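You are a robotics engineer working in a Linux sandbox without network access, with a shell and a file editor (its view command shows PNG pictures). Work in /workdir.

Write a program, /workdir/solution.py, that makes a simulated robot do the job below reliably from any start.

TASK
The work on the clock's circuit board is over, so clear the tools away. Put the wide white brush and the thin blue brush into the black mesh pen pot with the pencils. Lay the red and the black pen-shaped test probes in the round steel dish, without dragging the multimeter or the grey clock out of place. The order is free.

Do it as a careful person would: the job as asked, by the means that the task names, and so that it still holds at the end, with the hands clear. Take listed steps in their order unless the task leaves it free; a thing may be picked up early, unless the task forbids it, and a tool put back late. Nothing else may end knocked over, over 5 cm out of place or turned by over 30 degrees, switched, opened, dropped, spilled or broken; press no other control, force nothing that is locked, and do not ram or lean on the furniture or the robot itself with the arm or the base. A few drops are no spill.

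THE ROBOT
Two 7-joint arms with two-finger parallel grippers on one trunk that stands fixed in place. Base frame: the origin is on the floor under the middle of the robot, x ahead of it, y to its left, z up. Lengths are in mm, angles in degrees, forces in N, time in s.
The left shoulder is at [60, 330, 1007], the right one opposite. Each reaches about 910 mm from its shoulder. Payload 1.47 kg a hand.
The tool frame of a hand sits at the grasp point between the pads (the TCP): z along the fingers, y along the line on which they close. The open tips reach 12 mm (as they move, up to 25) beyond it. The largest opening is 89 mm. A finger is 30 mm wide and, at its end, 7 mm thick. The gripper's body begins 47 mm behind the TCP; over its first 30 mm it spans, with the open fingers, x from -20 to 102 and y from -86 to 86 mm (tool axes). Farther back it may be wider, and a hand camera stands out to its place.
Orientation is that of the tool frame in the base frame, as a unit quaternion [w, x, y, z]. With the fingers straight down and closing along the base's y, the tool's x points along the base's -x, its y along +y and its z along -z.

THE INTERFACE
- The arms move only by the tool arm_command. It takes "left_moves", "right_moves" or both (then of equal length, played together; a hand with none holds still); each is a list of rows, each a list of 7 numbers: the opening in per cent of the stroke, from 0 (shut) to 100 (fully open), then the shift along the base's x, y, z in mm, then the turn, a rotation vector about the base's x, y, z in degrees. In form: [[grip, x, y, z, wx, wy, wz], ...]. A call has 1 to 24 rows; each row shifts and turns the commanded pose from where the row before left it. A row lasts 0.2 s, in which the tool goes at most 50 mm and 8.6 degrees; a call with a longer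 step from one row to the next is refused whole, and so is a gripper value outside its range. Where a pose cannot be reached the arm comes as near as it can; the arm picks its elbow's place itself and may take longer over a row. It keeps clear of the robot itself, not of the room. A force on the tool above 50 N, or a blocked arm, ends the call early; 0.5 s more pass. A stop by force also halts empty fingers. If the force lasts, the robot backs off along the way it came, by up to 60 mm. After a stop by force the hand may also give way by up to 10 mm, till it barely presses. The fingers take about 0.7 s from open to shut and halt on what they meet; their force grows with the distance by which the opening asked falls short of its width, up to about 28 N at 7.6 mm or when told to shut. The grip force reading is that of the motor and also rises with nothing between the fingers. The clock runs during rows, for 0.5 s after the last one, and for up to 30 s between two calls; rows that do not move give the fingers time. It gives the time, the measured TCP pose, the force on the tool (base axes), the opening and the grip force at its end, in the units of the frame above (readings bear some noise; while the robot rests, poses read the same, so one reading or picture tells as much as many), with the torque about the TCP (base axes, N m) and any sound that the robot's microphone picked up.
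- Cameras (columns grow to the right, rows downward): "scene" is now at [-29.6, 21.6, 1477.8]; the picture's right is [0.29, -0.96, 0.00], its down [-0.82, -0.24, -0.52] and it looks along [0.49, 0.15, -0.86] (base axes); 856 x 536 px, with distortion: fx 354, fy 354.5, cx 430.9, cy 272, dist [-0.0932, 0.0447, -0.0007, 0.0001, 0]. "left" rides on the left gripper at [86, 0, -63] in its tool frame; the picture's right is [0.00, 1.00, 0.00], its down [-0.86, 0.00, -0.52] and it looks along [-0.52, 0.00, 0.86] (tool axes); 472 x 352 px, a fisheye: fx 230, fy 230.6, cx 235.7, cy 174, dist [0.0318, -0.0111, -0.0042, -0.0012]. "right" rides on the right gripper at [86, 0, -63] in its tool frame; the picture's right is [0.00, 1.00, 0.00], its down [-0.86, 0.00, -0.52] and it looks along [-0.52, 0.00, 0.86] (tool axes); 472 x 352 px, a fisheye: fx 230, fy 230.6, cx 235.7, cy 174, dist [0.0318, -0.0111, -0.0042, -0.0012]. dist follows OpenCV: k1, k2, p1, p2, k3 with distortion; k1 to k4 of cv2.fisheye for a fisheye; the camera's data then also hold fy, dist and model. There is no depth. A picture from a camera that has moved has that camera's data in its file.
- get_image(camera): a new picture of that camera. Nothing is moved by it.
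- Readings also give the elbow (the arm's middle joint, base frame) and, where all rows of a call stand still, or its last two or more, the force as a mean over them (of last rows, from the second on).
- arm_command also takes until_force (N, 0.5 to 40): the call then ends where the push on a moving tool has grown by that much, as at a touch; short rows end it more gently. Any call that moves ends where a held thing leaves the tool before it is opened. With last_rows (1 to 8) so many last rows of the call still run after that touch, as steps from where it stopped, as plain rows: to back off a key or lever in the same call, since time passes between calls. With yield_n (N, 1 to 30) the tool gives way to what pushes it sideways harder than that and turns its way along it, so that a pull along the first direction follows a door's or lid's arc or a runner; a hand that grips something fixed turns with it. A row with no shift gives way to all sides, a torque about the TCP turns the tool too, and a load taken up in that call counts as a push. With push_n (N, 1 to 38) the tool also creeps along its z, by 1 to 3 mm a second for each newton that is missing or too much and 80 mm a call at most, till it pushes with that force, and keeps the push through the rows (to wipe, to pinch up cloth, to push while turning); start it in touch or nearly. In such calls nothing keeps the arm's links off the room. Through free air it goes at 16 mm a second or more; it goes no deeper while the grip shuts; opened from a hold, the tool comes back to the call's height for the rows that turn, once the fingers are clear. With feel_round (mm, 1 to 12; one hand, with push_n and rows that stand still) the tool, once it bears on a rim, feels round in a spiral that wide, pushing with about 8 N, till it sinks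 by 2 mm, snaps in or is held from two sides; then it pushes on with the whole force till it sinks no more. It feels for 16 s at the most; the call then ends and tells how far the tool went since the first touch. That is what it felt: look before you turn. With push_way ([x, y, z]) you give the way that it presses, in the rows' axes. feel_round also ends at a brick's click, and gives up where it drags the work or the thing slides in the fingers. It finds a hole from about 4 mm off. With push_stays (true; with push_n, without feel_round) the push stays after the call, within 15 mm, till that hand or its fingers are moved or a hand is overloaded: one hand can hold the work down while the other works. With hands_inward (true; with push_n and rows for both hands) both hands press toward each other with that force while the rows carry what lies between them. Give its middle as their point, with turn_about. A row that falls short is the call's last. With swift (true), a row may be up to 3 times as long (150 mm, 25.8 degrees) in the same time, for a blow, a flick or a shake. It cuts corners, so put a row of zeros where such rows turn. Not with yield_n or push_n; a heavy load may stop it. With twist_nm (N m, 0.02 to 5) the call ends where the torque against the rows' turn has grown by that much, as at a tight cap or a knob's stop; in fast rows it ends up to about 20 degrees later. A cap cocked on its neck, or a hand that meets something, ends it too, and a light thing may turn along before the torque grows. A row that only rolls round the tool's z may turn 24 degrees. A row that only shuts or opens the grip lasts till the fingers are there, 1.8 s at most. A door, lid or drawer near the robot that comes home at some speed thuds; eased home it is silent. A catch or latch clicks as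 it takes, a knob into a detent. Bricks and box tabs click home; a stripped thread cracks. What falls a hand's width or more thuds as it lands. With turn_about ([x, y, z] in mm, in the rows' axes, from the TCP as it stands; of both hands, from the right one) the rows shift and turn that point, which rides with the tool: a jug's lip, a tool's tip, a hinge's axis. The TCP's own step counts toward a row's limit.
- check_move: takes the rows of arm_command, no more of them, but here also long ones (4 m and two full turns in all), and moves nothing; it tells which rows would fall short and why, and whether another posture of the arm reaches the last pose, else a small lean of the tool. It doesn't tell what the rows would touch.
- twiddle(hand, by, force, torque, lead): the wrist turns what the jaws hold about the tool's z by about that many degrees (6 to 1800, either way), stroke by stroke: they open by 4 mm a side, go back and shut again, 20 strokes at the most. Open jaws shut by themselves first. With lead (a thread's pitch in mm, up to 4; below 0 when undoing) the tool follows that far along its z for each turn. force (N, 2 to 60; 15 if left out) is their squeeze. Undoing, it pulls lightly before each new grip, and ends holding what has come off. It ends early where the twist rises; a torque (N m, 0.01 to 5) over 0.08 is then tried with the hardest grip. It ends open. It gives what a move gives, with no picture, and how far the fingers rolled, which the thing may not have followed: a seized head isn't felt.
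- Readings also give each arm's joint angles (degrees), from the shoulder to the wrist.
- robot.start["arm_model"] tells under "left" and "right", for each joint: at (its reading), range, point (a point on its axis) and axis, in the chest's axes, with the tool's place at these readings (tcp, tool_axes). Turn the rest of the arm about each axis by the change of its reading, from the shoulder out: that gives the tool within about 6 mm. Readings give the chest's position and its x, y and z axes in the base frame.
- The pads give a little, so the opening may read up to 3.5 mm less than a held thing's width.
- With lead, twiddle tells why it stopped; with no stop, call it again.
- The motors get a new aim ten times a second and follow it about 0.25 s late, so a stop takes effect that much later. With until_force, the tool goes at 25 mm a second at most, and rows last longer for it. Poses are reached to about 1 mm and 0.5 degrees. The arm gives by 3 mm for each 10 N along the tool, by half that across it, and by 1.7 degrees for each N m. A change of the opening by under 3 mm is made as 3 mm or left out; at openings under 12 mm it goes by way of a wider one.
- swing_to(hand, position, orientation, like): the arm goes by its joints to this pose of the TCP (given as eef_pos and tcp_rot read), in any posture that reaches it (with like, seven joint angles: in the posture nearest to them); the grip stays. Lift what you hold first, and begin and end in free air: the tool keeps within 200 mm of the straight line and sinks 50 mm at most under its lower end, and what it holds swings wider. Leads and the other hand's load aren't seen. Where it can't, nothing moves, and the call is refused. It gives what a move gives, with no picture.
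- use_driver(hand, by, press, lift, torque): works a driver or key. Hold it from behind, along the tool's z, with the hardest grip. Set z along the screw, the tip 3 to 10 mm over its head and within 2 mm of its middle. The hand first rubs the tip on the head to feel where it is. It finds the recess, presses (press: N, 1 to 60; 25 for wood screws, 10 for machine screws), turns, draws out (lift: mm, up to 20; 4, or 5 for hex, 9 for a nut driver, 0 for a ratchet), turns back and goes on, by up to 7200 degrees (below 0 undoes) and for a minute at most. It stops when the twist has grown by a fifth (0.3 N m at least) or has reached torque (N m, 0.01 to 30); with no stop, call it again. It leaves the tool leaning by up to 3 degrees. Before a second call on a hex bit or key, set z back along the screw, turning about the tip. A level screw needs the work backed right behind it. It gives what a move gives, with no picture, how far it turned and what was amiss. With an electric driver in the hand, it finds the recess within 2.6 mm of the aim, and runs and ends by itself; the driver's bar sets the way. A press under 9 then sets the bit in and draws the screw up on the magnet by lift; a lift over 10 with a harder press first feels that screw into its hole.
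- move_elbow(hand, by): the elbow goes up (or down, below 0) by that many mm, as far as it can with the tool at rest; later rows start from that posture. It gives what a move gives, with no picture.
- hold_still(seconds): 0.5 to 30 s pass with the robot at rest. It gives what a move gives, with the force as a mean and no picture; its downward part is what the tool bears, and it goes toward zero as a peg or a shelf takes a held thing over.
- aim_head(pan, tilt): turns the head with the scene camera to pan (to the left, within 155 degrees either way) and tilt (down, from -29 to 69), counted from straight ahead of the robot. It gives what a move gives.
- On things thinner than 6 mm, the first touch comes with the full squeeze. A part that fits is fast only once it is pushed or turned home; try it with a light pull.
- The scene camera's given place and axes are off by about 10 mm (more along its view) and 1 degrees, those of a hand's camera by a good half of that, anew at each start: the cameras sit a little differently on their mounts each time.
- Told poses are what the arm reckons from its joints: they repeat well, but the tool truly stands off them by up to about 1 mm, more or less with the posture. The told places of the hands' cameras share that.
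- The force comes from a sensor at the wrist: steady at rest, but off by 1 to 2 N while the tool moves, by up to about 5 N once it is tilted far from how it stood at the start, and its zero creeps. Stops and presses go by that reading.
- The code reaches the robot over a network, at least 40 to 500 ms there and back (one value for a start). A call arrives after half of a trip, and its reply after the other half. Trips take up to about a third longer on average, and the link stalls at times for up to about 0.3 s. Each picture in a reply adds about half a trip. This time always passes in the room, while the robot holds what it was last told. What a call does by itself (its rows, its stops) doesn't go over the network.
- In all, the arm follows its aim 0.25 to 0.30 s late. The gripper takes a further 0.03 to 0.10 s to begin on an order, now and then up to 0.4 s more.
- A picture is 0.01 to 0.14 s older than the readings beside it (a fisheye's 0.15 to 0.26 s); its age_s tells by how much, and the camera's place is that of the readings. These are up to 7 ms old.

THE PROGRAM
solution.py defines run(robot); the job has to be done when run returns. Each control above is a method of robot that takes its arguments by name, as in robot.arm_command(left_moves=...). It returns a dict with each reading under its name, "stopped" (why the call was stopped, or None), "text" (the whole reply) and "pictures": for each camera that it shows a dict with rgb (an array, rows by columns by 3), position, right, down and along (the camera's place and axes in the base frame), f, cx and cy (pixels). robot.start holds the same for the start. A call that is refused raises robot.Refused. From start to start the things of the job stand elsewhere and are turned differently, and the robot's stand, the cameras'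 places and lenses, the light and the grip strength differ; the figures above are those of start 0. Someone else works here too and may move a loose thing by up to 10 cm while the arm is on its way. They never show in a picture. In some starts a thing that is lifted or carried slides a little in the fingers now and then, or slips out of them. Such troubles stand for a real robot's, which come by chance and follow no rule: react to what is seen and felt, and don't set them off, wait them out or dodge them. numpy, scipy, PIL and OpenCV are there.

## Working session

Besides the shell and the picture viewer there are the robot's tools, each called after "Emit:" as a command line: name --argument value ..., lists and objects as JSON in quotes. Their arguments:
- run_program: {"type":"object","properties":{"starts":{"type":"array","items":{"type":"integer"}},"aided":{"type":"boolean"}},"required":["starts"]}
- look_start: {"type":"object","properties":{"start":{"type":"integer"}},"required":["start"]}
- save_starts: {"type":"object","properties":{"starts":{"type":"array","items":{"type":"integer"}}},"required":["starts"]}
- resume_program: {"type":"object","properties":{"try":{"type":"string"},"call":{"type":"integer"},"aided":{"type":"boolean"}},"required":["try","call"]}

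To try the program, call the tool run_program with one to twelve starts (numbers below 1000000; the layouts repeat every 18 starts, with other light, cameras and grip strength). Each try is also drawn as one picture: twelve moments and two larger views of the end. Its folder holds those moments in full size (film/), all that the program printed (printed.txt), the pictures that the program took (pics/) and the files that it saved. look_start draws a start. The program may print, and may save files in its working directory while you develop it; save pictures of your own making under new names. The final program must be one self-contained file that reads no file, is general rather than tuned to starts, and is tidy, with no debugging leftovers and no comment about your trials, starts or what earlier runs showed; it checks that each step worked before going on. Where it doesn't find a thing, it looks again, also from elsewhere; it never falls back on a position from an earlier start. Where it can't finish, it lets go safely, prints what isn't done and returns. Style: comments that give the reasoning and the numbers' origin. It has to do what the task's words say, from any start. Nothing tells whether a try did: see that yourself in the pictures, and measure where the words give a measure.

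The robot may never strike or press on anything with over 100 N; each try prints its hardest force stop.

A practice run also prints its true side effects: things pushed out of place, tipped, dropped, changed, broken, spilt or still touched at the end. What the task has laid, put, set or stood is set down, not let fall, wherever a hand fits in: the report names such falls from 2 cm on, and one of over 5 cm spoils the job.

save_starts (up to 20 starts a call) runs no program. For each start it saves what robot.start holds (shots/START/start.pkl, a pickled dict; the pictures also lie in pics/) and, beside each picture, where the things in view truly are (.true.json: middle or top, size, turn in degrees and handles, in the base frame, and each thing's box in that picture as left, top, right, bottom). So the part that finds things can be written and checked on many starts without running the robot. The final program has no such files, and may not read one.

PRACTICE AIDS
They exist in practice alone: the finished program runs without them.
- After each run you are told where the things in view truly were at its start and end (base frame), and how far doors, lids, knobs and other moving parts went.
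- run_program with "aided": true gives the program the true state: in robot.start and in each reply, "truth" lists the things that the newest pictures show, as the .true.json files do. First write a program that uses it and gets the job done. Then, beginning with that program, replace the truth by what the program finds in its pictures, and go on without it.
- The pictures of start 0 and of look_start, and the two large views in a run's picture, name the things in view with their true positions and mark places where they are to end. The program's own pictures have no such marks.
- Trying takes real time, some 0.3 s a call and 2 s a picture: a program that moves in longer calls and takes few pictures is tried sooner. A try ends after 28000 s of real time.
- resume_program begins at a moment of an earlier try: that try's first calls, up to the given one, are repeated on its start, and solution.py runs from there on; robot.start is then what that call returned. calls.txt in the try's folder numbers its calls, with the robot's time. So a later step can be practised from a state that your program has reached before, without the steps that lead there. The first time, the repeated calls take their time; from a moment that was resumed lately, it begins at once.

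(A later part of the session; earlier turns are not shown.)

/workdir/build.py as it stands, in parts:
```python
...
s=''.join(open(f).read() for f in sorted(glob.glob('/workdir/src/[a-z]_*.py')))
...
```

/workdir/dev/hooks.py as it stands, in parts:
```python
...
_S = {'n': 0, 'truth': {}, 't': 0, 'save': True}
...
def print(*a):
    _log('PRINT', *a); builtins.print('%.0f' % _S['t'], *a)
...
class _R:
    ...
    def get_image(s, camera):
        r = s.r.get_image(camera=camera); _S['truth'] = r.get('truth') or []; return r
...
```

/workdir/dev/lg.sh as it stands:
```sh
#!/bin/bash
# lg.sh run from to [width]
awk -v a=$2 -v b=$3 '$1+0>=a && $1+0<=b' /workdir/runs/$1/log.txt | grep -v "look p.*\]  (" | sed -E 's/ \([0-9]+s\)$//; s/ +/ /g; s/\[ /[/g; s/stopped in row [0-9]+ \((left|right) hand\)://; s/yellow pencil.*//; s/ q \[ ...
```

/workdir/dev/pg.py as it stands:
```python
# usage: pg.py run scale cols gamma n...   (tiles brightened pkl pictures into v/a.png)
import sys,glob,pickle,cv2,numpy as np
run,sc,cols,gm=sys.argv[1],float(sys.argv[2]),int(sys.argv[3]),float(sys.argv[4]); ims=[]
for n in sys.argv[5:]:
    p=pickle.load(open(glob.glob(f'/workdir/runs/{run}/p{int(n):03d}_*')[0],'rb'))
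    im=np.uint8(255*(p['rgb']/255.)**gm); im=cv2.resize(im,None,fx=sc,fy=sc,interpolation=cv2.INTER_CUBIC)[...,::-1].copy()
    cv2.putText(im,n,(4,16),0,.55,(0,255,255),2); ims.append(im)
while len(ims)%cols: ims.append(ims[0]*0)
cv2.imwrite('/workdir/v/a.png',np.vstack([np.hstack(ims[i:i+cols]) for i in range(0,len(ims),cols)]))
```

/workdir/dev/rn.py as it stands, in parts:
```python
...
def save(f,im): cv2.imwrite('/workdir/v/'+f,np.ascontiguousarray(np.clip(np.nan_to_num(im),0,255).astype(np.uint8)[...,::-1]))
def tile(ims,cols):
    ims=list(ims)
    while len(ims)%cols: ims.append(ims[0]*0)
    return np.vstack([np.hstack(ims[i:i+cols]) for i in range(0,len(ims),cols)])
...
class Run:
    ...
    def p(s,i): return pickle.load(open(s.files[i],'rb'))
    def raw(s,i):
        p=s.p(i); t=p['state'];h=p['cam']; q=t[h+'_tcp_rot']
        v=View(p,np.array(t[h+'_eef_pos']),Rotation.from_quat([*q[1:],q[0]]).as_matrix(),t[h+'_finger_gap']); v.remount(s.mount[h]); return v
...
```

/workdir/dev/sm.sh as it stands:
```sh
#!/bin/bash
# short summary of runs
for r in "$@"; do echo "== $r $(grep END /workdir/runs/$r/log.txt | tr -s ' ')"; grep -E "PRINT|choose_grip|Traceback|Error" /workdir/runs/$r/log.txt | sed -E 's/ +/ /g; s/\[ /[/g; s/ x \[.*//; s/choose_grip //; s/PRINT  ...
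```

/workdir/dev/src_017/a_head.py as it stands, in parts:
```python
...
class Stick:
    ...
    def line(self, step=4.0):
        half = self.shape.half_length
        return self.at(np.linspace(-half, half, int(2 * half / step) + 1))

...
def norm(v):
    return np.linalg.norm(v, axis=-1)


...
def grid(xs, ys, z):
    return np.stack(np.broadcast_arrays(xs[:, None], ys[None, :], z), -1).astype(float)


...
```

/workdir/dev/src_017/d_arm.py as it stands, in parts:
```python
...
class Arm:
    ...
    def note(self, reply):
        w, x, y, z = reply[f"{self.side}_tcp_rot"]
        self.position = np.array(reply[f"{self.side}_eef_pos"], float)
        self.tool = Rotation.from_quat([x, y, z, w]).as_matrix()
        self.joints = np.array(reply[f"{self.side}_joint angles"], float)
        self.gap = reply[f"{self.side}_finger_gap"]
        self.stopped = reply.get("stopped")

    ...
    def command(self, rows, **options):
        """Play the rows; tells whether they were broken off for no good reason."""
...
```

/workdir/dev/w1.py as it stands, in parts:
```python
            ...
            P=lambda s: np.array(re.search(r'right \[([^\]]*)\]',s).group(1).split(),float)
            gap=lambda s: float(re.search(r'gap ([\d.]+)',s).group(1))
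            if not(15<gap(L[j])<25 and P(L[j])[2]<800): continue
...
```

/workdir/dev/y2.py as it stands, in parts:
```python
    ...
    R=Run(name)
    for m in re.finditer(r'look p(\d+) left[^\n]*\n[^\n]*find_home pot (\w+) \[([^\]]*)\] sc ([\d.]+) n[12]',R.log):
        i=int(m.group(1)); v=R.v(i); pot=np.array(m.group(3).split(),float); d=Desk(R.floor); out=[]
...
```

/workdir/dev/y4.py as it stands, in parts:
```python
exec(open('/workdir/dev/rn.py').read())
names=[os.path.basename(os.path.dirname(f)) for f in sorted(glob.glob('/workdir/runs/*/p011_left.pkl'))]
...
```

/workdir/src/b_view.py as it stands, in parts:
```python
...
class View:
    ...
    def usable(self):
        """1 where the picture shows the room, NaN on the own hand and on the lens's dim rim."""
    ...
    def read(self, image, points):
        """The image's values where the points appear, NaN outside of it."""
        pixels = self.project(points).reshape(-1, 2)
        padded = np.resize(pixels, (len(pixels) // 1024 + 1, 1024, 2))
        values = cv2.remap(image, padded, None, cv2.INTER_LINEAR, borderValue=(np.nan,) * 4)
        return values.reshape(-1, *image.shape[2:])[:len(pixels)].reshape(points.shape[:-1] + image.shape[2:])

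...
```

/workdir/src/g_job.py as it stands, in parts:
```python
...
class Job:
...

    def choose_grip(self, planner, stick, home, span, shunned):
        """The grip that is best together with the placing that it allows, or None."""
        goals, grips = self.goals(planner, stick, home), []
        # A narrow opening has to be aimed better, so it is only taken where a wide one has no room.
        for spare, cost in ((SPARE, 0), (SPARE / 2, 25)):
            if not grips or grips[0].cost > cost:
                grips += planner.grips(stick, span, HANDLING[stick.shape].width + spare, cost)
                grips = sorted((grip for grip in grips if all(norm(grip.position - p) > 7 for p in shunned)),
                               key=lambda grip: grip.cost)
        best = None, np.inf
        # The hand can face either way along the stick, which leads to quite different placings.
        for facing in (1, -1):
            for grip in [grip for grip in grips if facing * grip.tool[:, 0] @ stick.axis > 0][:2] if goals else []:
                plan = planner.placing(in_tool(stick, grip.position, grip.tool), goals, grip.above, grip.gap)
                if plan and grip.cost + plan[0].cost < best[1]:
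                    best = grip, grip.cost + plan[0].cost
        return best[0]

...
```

View /workdir/v/a.png

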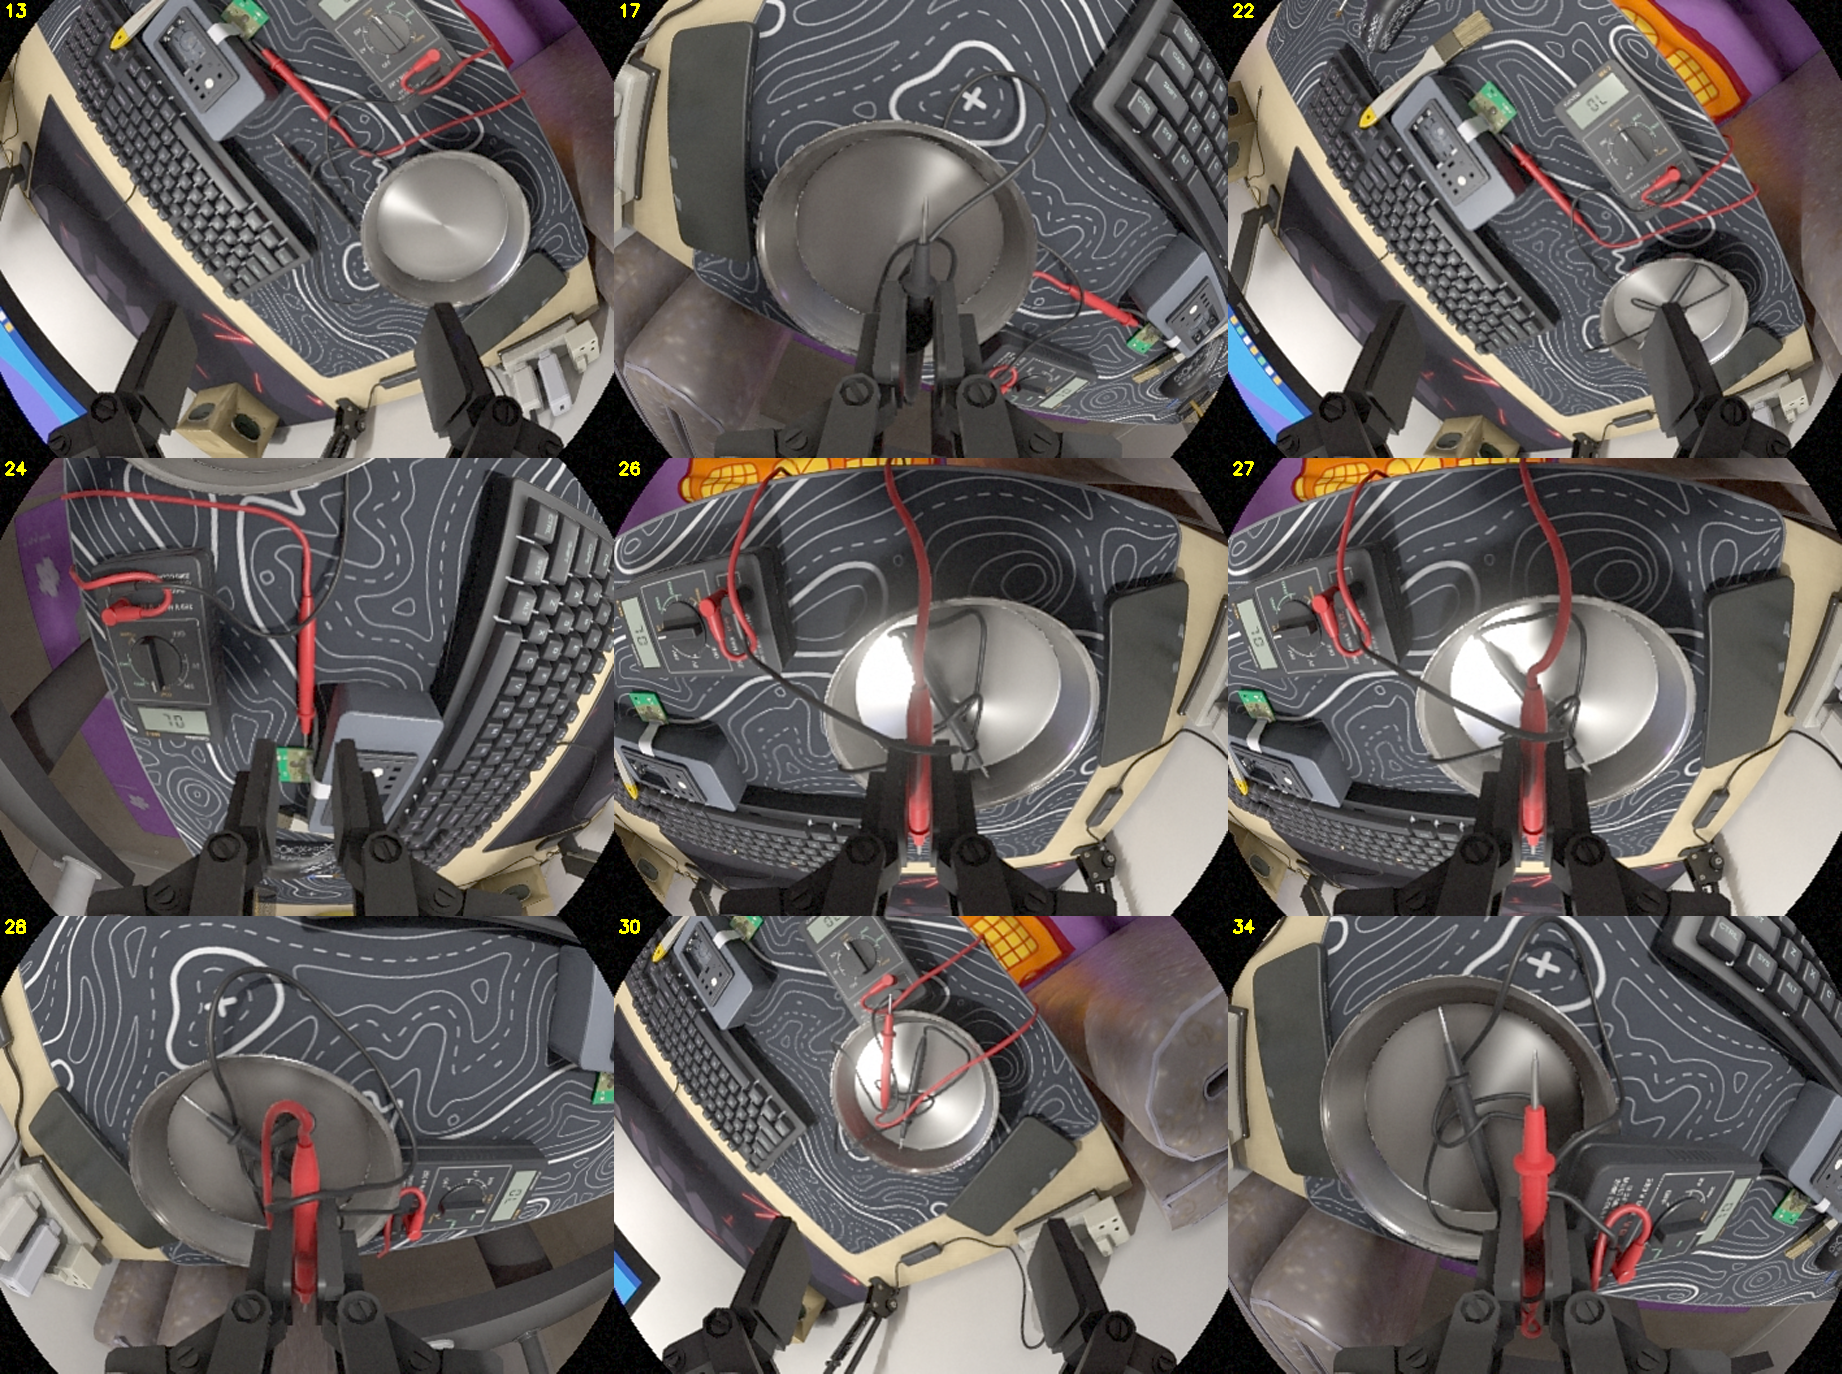

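```bash
cd /workdir; cat > dev/y5.py <<'E'
exec(open('/workdir/dev/rn.py').read())
names=sys.argv[1:]
ims=[]
for name in names:
    R=Run(name); L=R.log.split('\n')
    k=[i for i,l in enumerate(L) if 'seen red probe' in l]
    if not k: continue
    i=[int(re.search(r'look p(\d+)',l).group(1)) for l in L[:k[0]] if 'look p' in l][-1]
    grip=[l for l in L[:k[0]] if 'choose_grip' in l][-1]; pos=np.array(re.search(r's -?\d+ \[([^\]]*)\]',grip).group(1).split(),float)
    gap=[re.search(r'gap ([\d.]+)',l).group(1) for l in L[k[0]:] if ' jaws ' in l][0]
    v=R.raw(i); t=[t for t in v.picture['truth'] if 'probe' in t['name']]; c=min((np.array(x['centre']) for x in t),key=lambda c:norm(c[:2]-pos[:2]))
    P=grid(np.arange(c[0]-110,c[0]+50,0.6),np.arange(c[1]-70,c[1]+110,0.6),761.)
    im=np.nan_to_num(255*(v.read(v.rgb,P)/255)**0.6).astype(np.uint8).copy()
    for dy in(-15,15): 
        u=int((pos[1]+dy-P[0,0,1])/0.6); cv2.line(im,(u,int((pos[0]-20-P[0,0,0])/.6)),(u,int((pos[0]+20-P[0,0,0])/.6)),(0,255,0),1)
    cv2.putText(im,f"{int(name.split('start')[1])%18} gap {gap} c{re.search(r'grip (\d+)',grip).group(1)}",(4,16),0,0.55,(255,255,0),2)
    ims.append(im[:266,:300])
save('a.png',tile(ims,6))
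E
python dev/y5.py 017_start3{6,7,8,9} 017_start4{0,1,2,3,4,5} 015_start10 016_start29 017_start48 016_start3{1,2,3,4,5}
```

```text
Traceback (most recent call last):
  File "/workdir/dev/y5.py", line 5, in <module>
    R=Run(name); L=R.log.split('\n')
  File "<string>", line 15, in __init__
AttributeError: 'NoneType' object has no attribute 'group'
```

View /workdir/v/a.png

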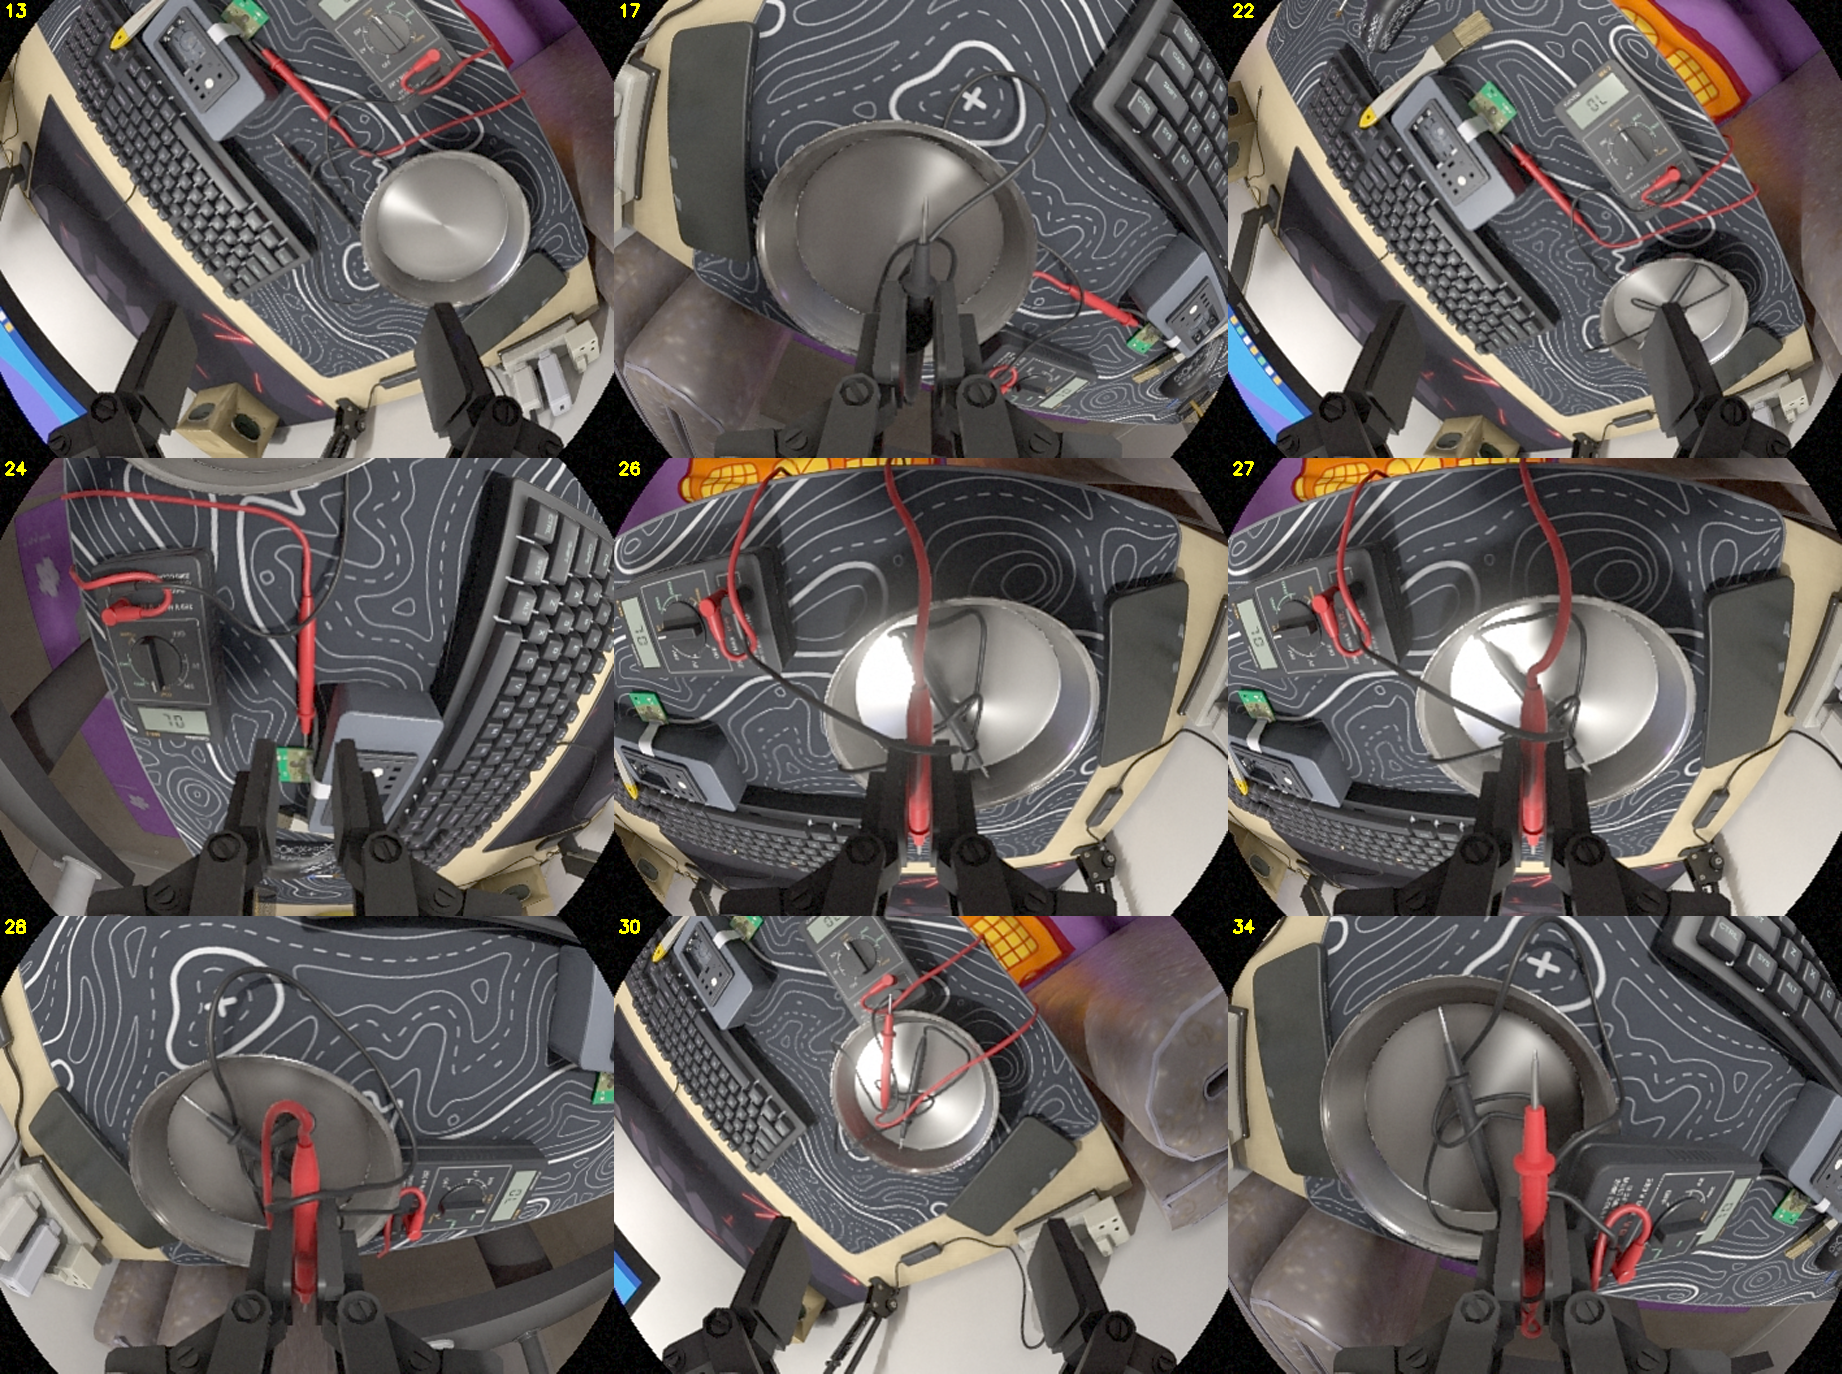

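```bash
cd /workdir; rm v/a.png; python dev/y5.py 017_start3{6,7,8,9} 017_start4{0,1,2,3,4,5} 013_start10 016_start29 017_start48 016_start3{1,2,3,4,5}
```

```text
(no output)
```

View /workdir/v/a.png

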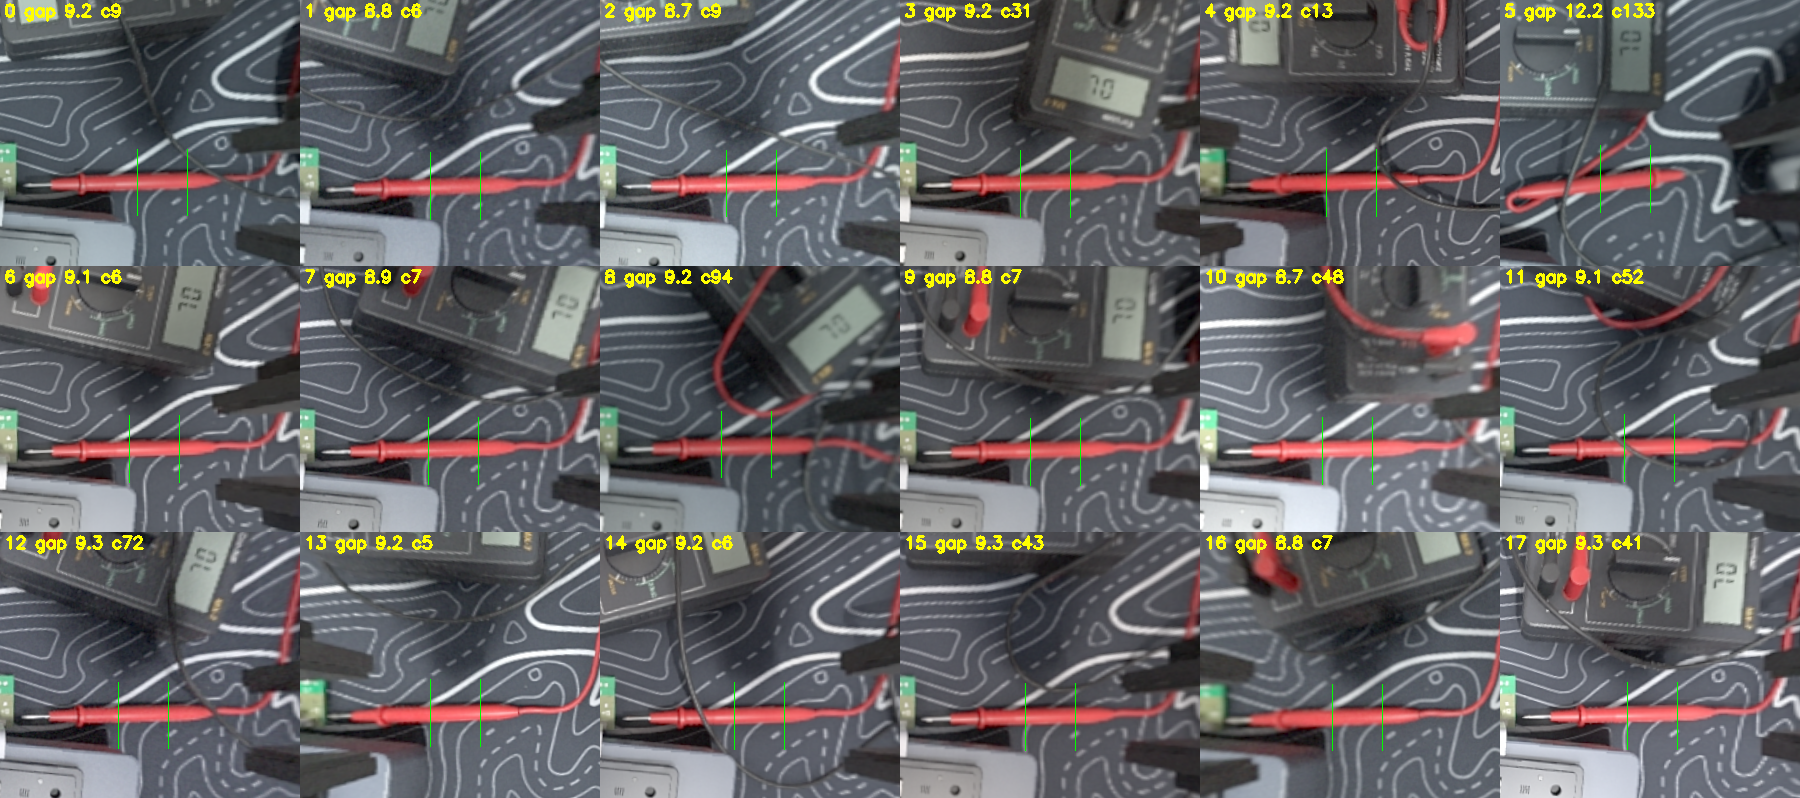

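```bash
cd /workdir; cat > dev/y6.py <<'E'
exec(open('/workdir/dev/rn.py').read())
ims=[]
for name in sys.argv[2:]:
    R=Run(name); V=[R.raw(i) for i in map(int,sys.argv[1].split(','))]
    ck=[t for v in V for t in v.picture['truth'] if 'alarm' in t['name']][0]['centre']
    P=grid(np.arange(ck[0]-240,ck[0]+140,0.9),np.arange(ck[1]-30,ck[1]+370,0.9),758.)
    v=V[0]; im=v.read(v.rgb*v.usable()[...,None],P)
    for v in V[1:]: im=np.where(np.isnan(im),v.read(v.rgb*v.usable()[...,None],P),im)
    im=np.nan_to_num(im); im=np.clip(255*(im/np.percentile(im,85)*0.5)**0.75,0,255).astype(np.uint8).copy()
    cv2.putText(im,f"{int(name.split('start')[1])%18}",(4,20),0,0.8,(255,255,0),2)
    ims.append(im[:420,:440])
save('a.png',tile(ims,4))
E
python dev/y6.py 10,7,6 017_start36 017_start38 017_start40 017_start41 017_start44 013_start10 016_start29 017_start48 016_start32 016_start33 017_start37 017_start39
```

```text
(no output)
```

View /workdir/v/a.png

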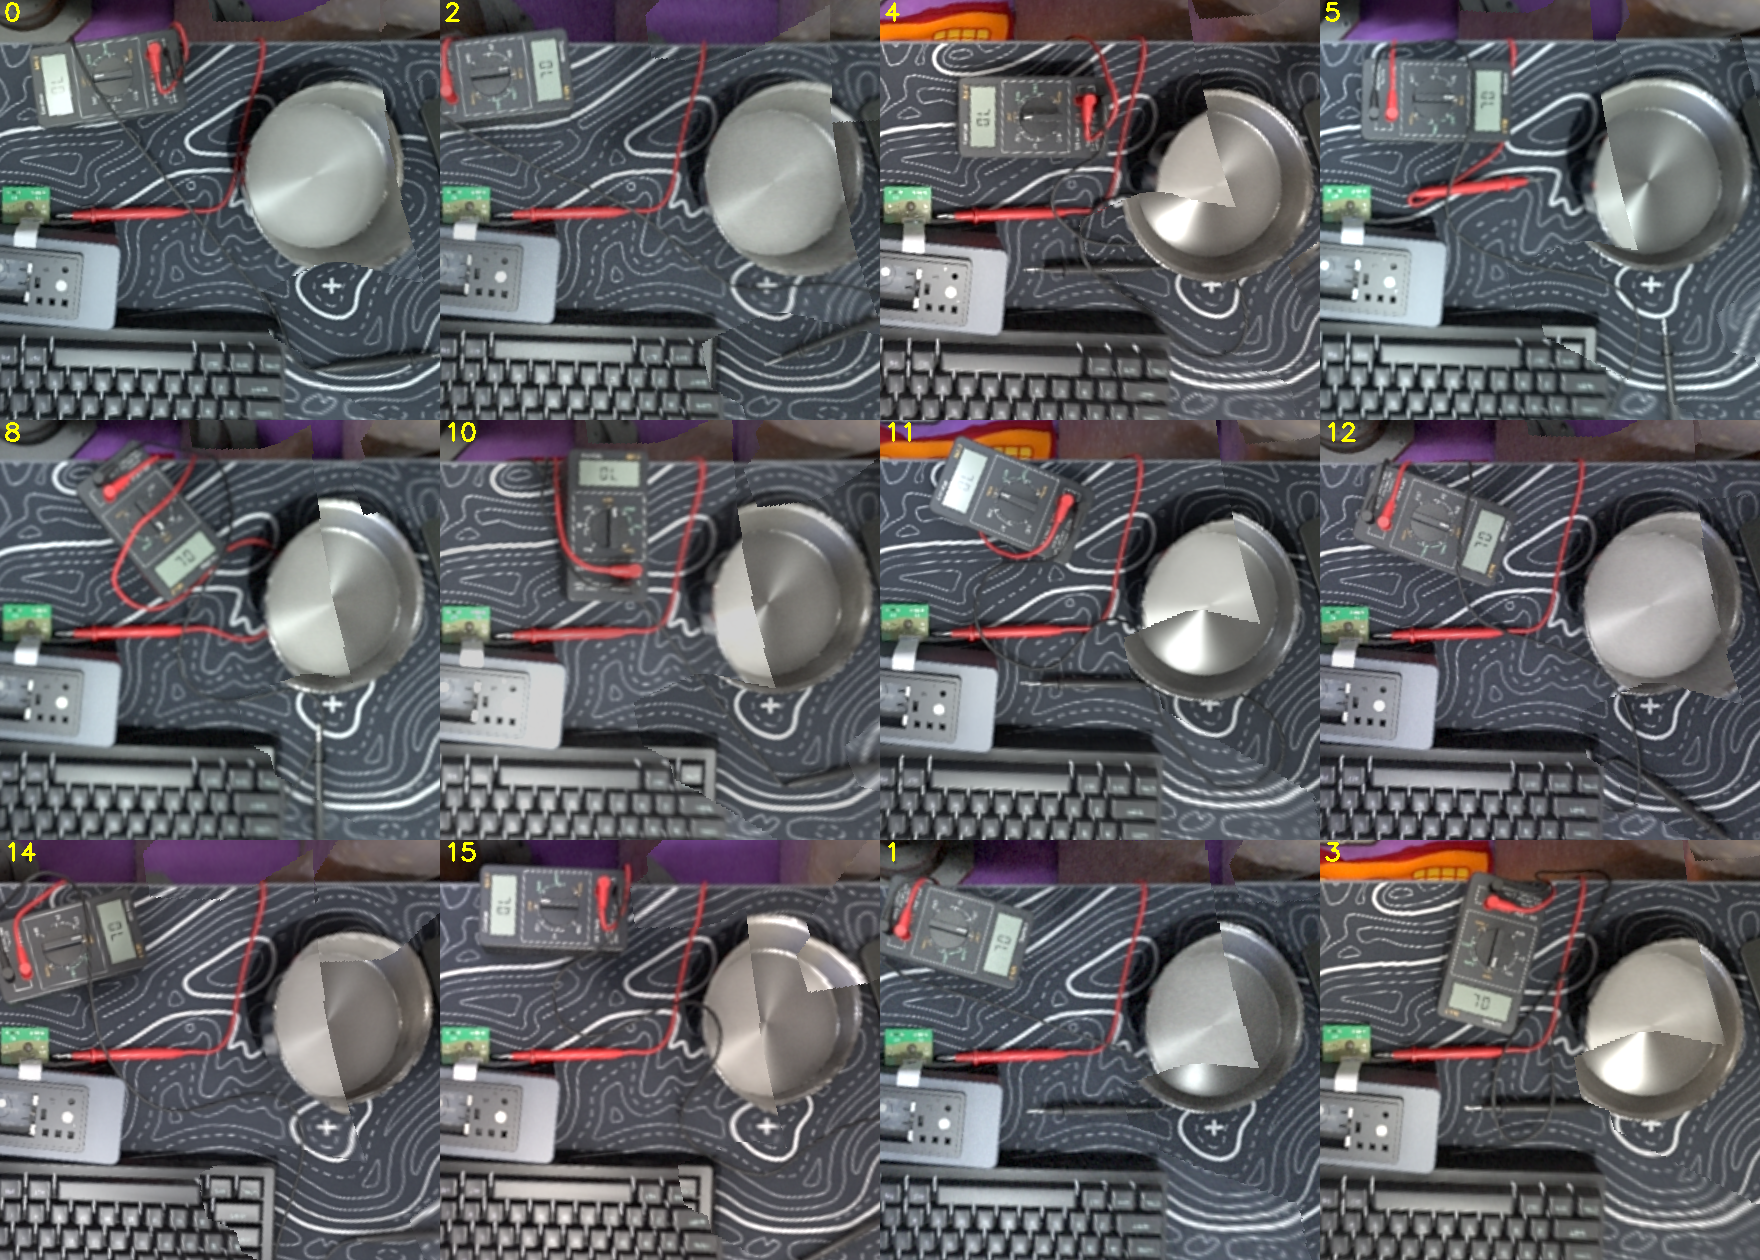

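```bash
cd /workdir; grep -o "^ *[0-9]* look p[0-9]*.*multim[^ ]* [^ ]* [^ ]*" runs/016_start29/log.txt | sed -E 's/cam.*multim/multim/' ; dev/lg.sh 016_start29 200 230 150 | grep -v find_ ; echo; dev/lg.sh 017_start38 330 385 170 | grep -v "find_\|follow"; echo; dev/sm.sh 017_start45; grep -o "^ *[0-9]* look p[0-9]*.*pen po[^ ]* [^ ]* [^ ]*" runs/017_start45/log.txt | sed -E 's/cam.*pen po/pen po/'
```

```text
    3 look p000 right multim[540, 284, 768]y158t2
  223 look p026 left multim[546, 306, 768]y159t2
  240 look p027 left multim[546, 305, 768]y159t2
 203 feel to [655.2 290.8 798.6] left [655.6 290.7 799.3] gap 21.7 F [0.2, 0.0, -0.1] 
 204 seen red probe [655.8 271.4 758.1] [3 -100 0] sc 0.82 apart 0.3
 205 follow left [655.6 290.7 799.3] gap 21.7 F [0.1, -0.1, -0.1] 
 206 feel to [655.2 290.8 784.6] left [654.5 290.7 784.6] gap 21.7 F [0.2, -0.2, 0.0] 
 208 feel to [655.2 290.8 772.6] left [655.3 290.6 781.6] gap 21.7 F [-0.2, -0.2, 1.0]  the force on t
 214 jaws left [657.4 290.6 780.7] gap 9.1 F [1.5, 0.1, 5.1] 
 217 follow left [609.5 290.6 861.6] gap 9.1 F [1.1, -0.4, -0.4] 
 217 pick_up held [17.3 0. 23.8] [100. 0. 7.]
 222 follow left [604.8 465.2 854.2] gap 9.1 F [0.1, 0.4, -0.1] 
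 222 carry clear 44 elbow [222.0, 337.2, 1257.1]
 223 look p026 left cam [679.9 491.1 923.7] test p[625, 472, 832]y20t22 test p[642, 448, 774]y29t31 multim[546, 306, 768]y159t2
 225 follow left [608.8 464.6 854.2] gap 9.1 F [-0.1, 0.2, -0.1] 
 230 feel to [607.9 463.8 808.7] left [606.8 463.4 808.2] gap 9.1 F [0.3, 0.2, 0.6] 

 351 choose_grip right pot grip 103 gap 19 s 55 [619.1 -260.4 778.4] z [1. 7. -100.] x [16. 98. 7.]
 361 jaws right [624. -183.6 966.9] gap 18.8 F [-0.1, -0.4, -0.2] 
 363 seen blue brush [628.2 -208.1 755.4] [-16 -99 0] sc 0.94 apart 2.2
 369 feel to [619.5 -260.5 798.4] right [619.5 -260.3 797.3] gap 18.8 F [-0.2, -0.1, -0.1] 
 370 seen blue brush [628.8 -207.5 755.4] [-16 -99 0] sc 0.87 apart 1.4
 373 feel to [619.9 -260.5 784.4] right [619.7 -260.3 784.8] gap 18.8 F [-0.3, -0.1, 0.0] 
 375 feel to [619.9 -260.5 772.4] right [620.5 -260.2 779.4] gap 18.8 F [0.0, -0.3, 0.3]  the force 
 377 jaws right [621.7 -260.1 778.9] gap 6.1 F [-0.6, -0.2, 7.6] 
 380 pick_up SETBACK the blue brush slipped out of the fingers
 380 PRINT Setback: the blue brush slipped out of the fingers.
 382 jaws right [619.9 -260.4 818.5] gap 12.8 F [0.0, -0.2, -0.2] 

== 017_start45  572 END real 1191
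 105 left dish grip 0 gap 22 s -6 [657.1 357.9 777.8] z [0. 0. -100.]
 191 left dish grip 7 gap 22 s -22 [608.5 294.5 779. ] z [-7. -0. -100.]
 280 right pot NONE (1s)
 280 right mat grip 20 gap 19 s -29 [636.5 -143.5 777.8] z [0. 0. -100.]
 336 right pot grip 17 gap 19 s 42 [674.6 -155.6 777.8] z [0. 0. -100.]
 422 right pot NONE (1s)
 422 right mat NONE (4s)
 432 left mat NONE (2s)
 432 !! no way to take the blue brush.
 464 right pot grip 43 gap 39 s 47 [582.5 113.5 781. ] z [16. -2. -99.]
    4 look p000 right pen po[540, -181, 802]y113t0
  399 look p043 left pen po[541, -181, 802]y113t0
  412 look p044 right pen po[512, -192, 802]y97t0
```

```bash
cd /workdir; dev/lg.sh 017_start45 372 470 200 | grep -v "follow" | head -36; python dev/pg.py 017_start45 1.3 3 0.6 41 42 43 44 45 46
```

```text
 372 carry clear 44 elbow [-4.9, -399.1, 1288.9]
 373 look p040 right cam [438.1 -218.3 947.4] fine b[525, -224, 984]y-84t86
 380 look p041 left cam [541.1 62.9 1097.7] fine b[526, -225, 984]y-84t86
 383 look p042 left cam [713.8 -11.8 1099.4] fine b[526, -224, 984]y-84t86
 383 find_home pot True [542. -181.4 752.8] sc 0.54 n2 
 383 seen blue brush [529.5 -227.8 1014.4] [5 -13 99] sc 0.56 apart 10.1
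 383 see_in_hand [42.6 0.5 24.9] [-100. 1. 3.] world blue brush [528. -223.9 984.2] [5 -13 99] sc 0.00
 395 feel to [515.6 -214.1 893.4] right [514.1 -214.5 892.3] gap 6.0 F [0.2, -0.6, -0.2] 
 397 feel to [517.4 -209.6 864.8] right [515.7 -211.6 879.4] gap 5.2 F [0.0, -0.2, -0.4]  the
 399 look p043 left cam [713.6 -10.8 1099.5] pen po[541, -181, 802]y113t0 fine b[543, -210, 840]y-121t95 short [550, -190, 823]y114t34 short [532, -171, 823]y110t34
 399 find_home pot True [544. -180.2 752.8] sc 0.47 n1 
 399 lower True cost 136 z [98. -18. 7.] x [10. 16. -98.] off [-0.8 0.3 -0.2] blue brush [544.4 -208.8 839.4] [-6 -16 99] sc 0.00
 400 jaws right [515.8 -212.7 879.6] gap 18.8 F [0.1, -0.2, -0.4] 
 412 look p044 right cam [594.2 -302.7 1028.7] pen po[512, -192, 802]y97t0 fine b[505, -206, 826]y-137t116 short [525, -200, 823]y80t34 short [504, -181, 822]y78t34
 422 find_home pot True [512.2 -192.6 752.8] sc 0.45 n3 
 422 find_stick blue brush [519.4 -196.3 790.7] [38 30 -88] sc 0.55 home False
 422 choose_grip right pot NONE
 422 choose_grip right mat NONE
 432 choose_grip left mat NONE
 432 PRINT Setback: no way to take the blue brush.
 447 find_home pot True [512.2 -192.2 752.8] sc 0.44 n3 
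 447 find_stick blue brush [506.3 -205.6 825.5] [-42 -40 81] sc 0.67 home True
 464 find_stick white brush [631. 105.9 777. ] [-96 15 -23] sc 0.75 home False
 464 choose_grip right pot grip 43 gap 39 s 47 [582.5 113.5 781. ] z [16. -2. -99.] x [-98. 15. -16.]
```

View /workdir/v/a.png

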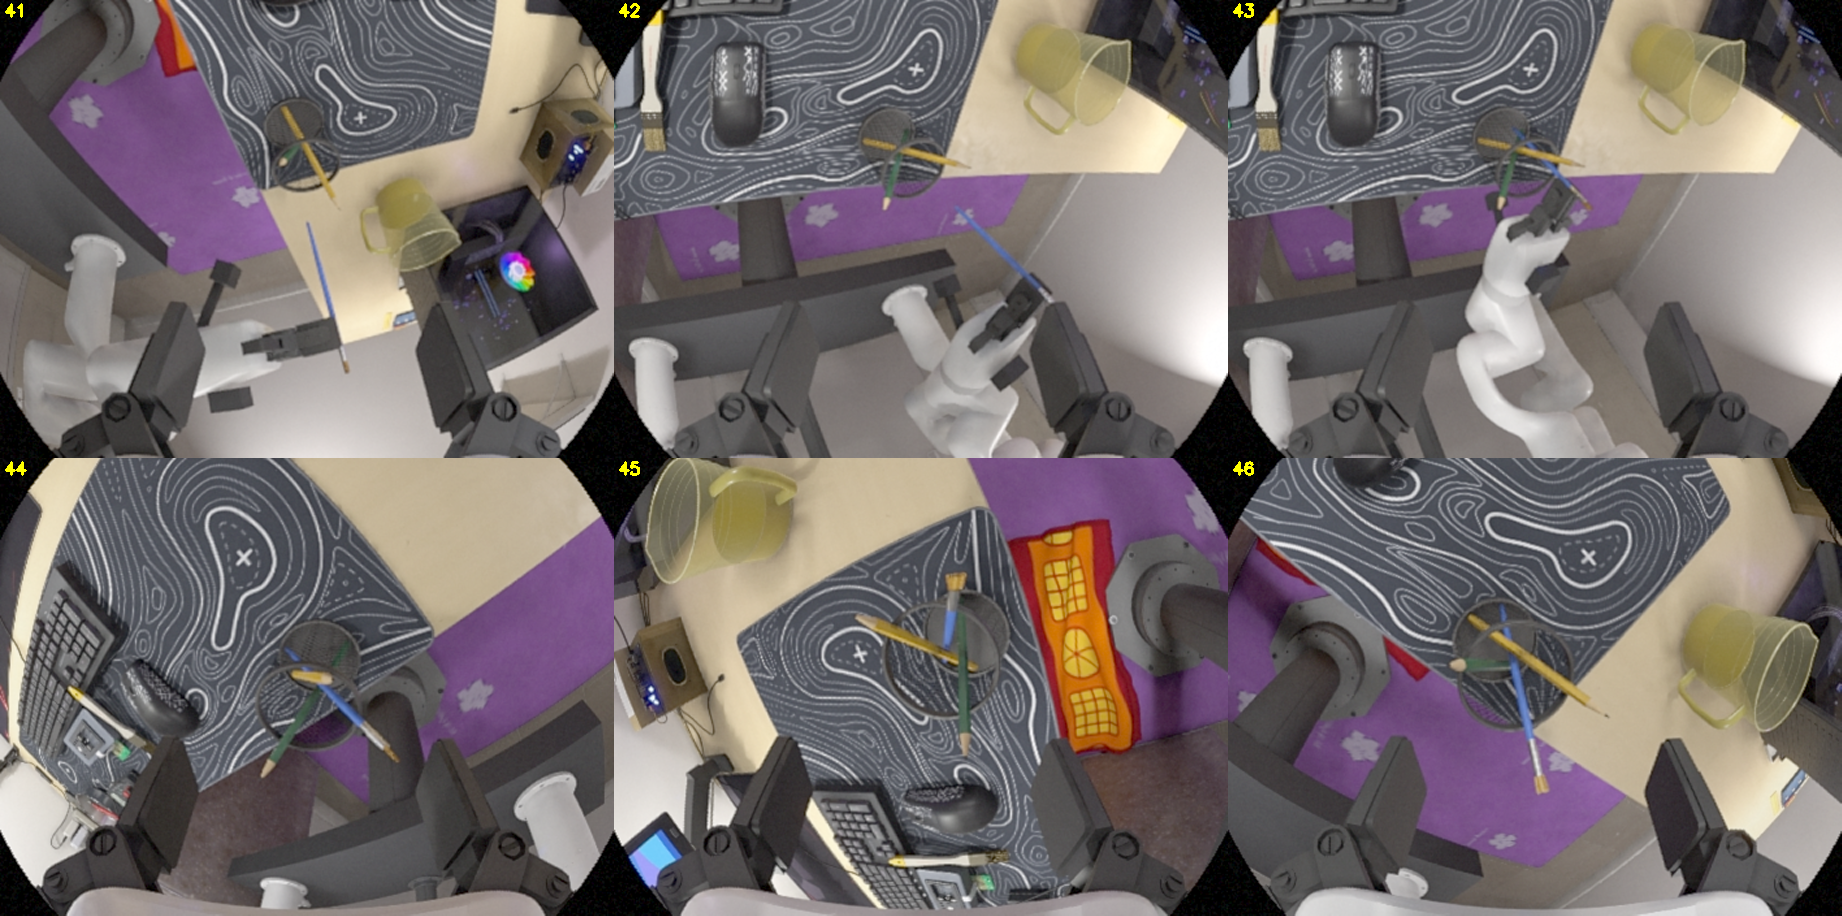

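```bash
cd /workdir; awk '{print}' runs/017_start45/calls.txt | grep -E " (39[7-9]|40[0-9]|41[0-2])\.[0-9]" | cut -c1-220 | head -14; cat build.py; head -30 dev/e8.py
```

```text
200 397.4 s arm_command
201 398.6 s hold_still
202 398.8 s get_image
203 400.2 s arm_command
204 402.8 s arm_command
205 405.6 s swing_to
206 409.1 s swing_to
207 410.8 s arm_command
208 411.9 s hold_still
209 412.1 s get_image
import glob,sys
s=''.join(open(f).read() for f in sorted(glob.glob('/workdir/src/[a-z]_*.py')))
if 'final' not in sys.argv: s+=open('/workdir/dev/hooks.py').read()
for a in sys.argv[1:]:
    if a.endswith('.py'): s+=open(a).read()
open('/workdir/solution.py','w').write(s); compile(s,'solution.py','exec'); print(len(s.splitlines()),'lines')

def run(robot):
    robot = _R(robot)
    if 'arm_model' not in robot.start:
        builtins.print('no model'); 
    class A(Arm):
        def __init__(s):
            s.robot, s.side, s.grip, s.held = robot, 'right', 21.0, None
            s.note(robot.hold_still(seconds=0.5))
    arm = A()
    def cmd(rows, **k):
        r = robot.arm_command(right_moves=rows, **k); Arm.note(arm, r); return r
    def truth():
        robot.get_image(camera='right')
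        t = [t for t in _S['truth'] if 'fine' in t['name']]
        return t[0] if t else None
    def out(*a):
        with open('exp.txt', 'a') as f: builtins.print(*a, file=f)
    t = truth()
    G = 19 / .889
    V = [(s, roll, pitch, press) for s, roll, pitch in ((-49, 0, 0), (-35, 0, 0), (-20, 0, 0), (54, 0, 0), (54, 4, 0), (54, 8, 0), (54, -8, 0), (54, 0, 14), (66, 0, 0), (-49, 0, 14)) for press in (3, 7)]
    for rep in range(2):
        for s, roll, pitch, press in V:
            c = np.array(t['centre']); ax = heading(t['yaw']); sg = 1 if ax @ heading(0.) > 0 else -1
            across = np.cross(UP, ax)
            down = turn(ax, float(roll)) @ turn(across, float(pitch)) @ -UP
            tool = frame(down, sg * ax); p = c + s * ax + across * (1.5 if rep else -1.5) - 22 * down + UP * 14
            arm.grip = G
            arm.follow([(np.r_[p[:2], max(arm.position[2], 810)], tool), (p, tool)])
            arm.feel(p - UP * 22, 2, 2); z0 = arm.position[2]
```

```bash
cd /workdir; cat > dev/e9.py <<'E'

def run(robot):
    robot = _R(robot)
    class A(Arm):
        def __init__(s):
            s.robot, s.side, s.grip, s.held = robot, 'right', 18.8/.889, None
            s.note(robot.hold_still(seconds=0.5))
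    arm = A()
    n = [0]
    def truth():
        r = robot.get_image(camera='left'); cv2.imwrite('e%02d.png' % n[0], r['pictures']['left']['rgb'][..., ::-1]); n[0] += 1
        builtins.print(arm.position, arm.reply['right_contact_force'], ' '.join(f"{t['name'][:6]}{np.int32(t['centre']).tolist()}" for t in _S['truth'] if any(w in t['name'] for w in ('pot', 'fine', 'pencil'))))
    truth()
    for i in range(5):
        arm.command([[arm.grip, *(-11 * arm.tool[:, 2]).tolist(), 0, 0, 0]]); truth()
    for i in range(3):
        arm.command([[arm.grip, 0, 0, 25, 0, 0, 0]]); truth()
E
python build.py dev/e9.py
```

```text
1727 lines
```

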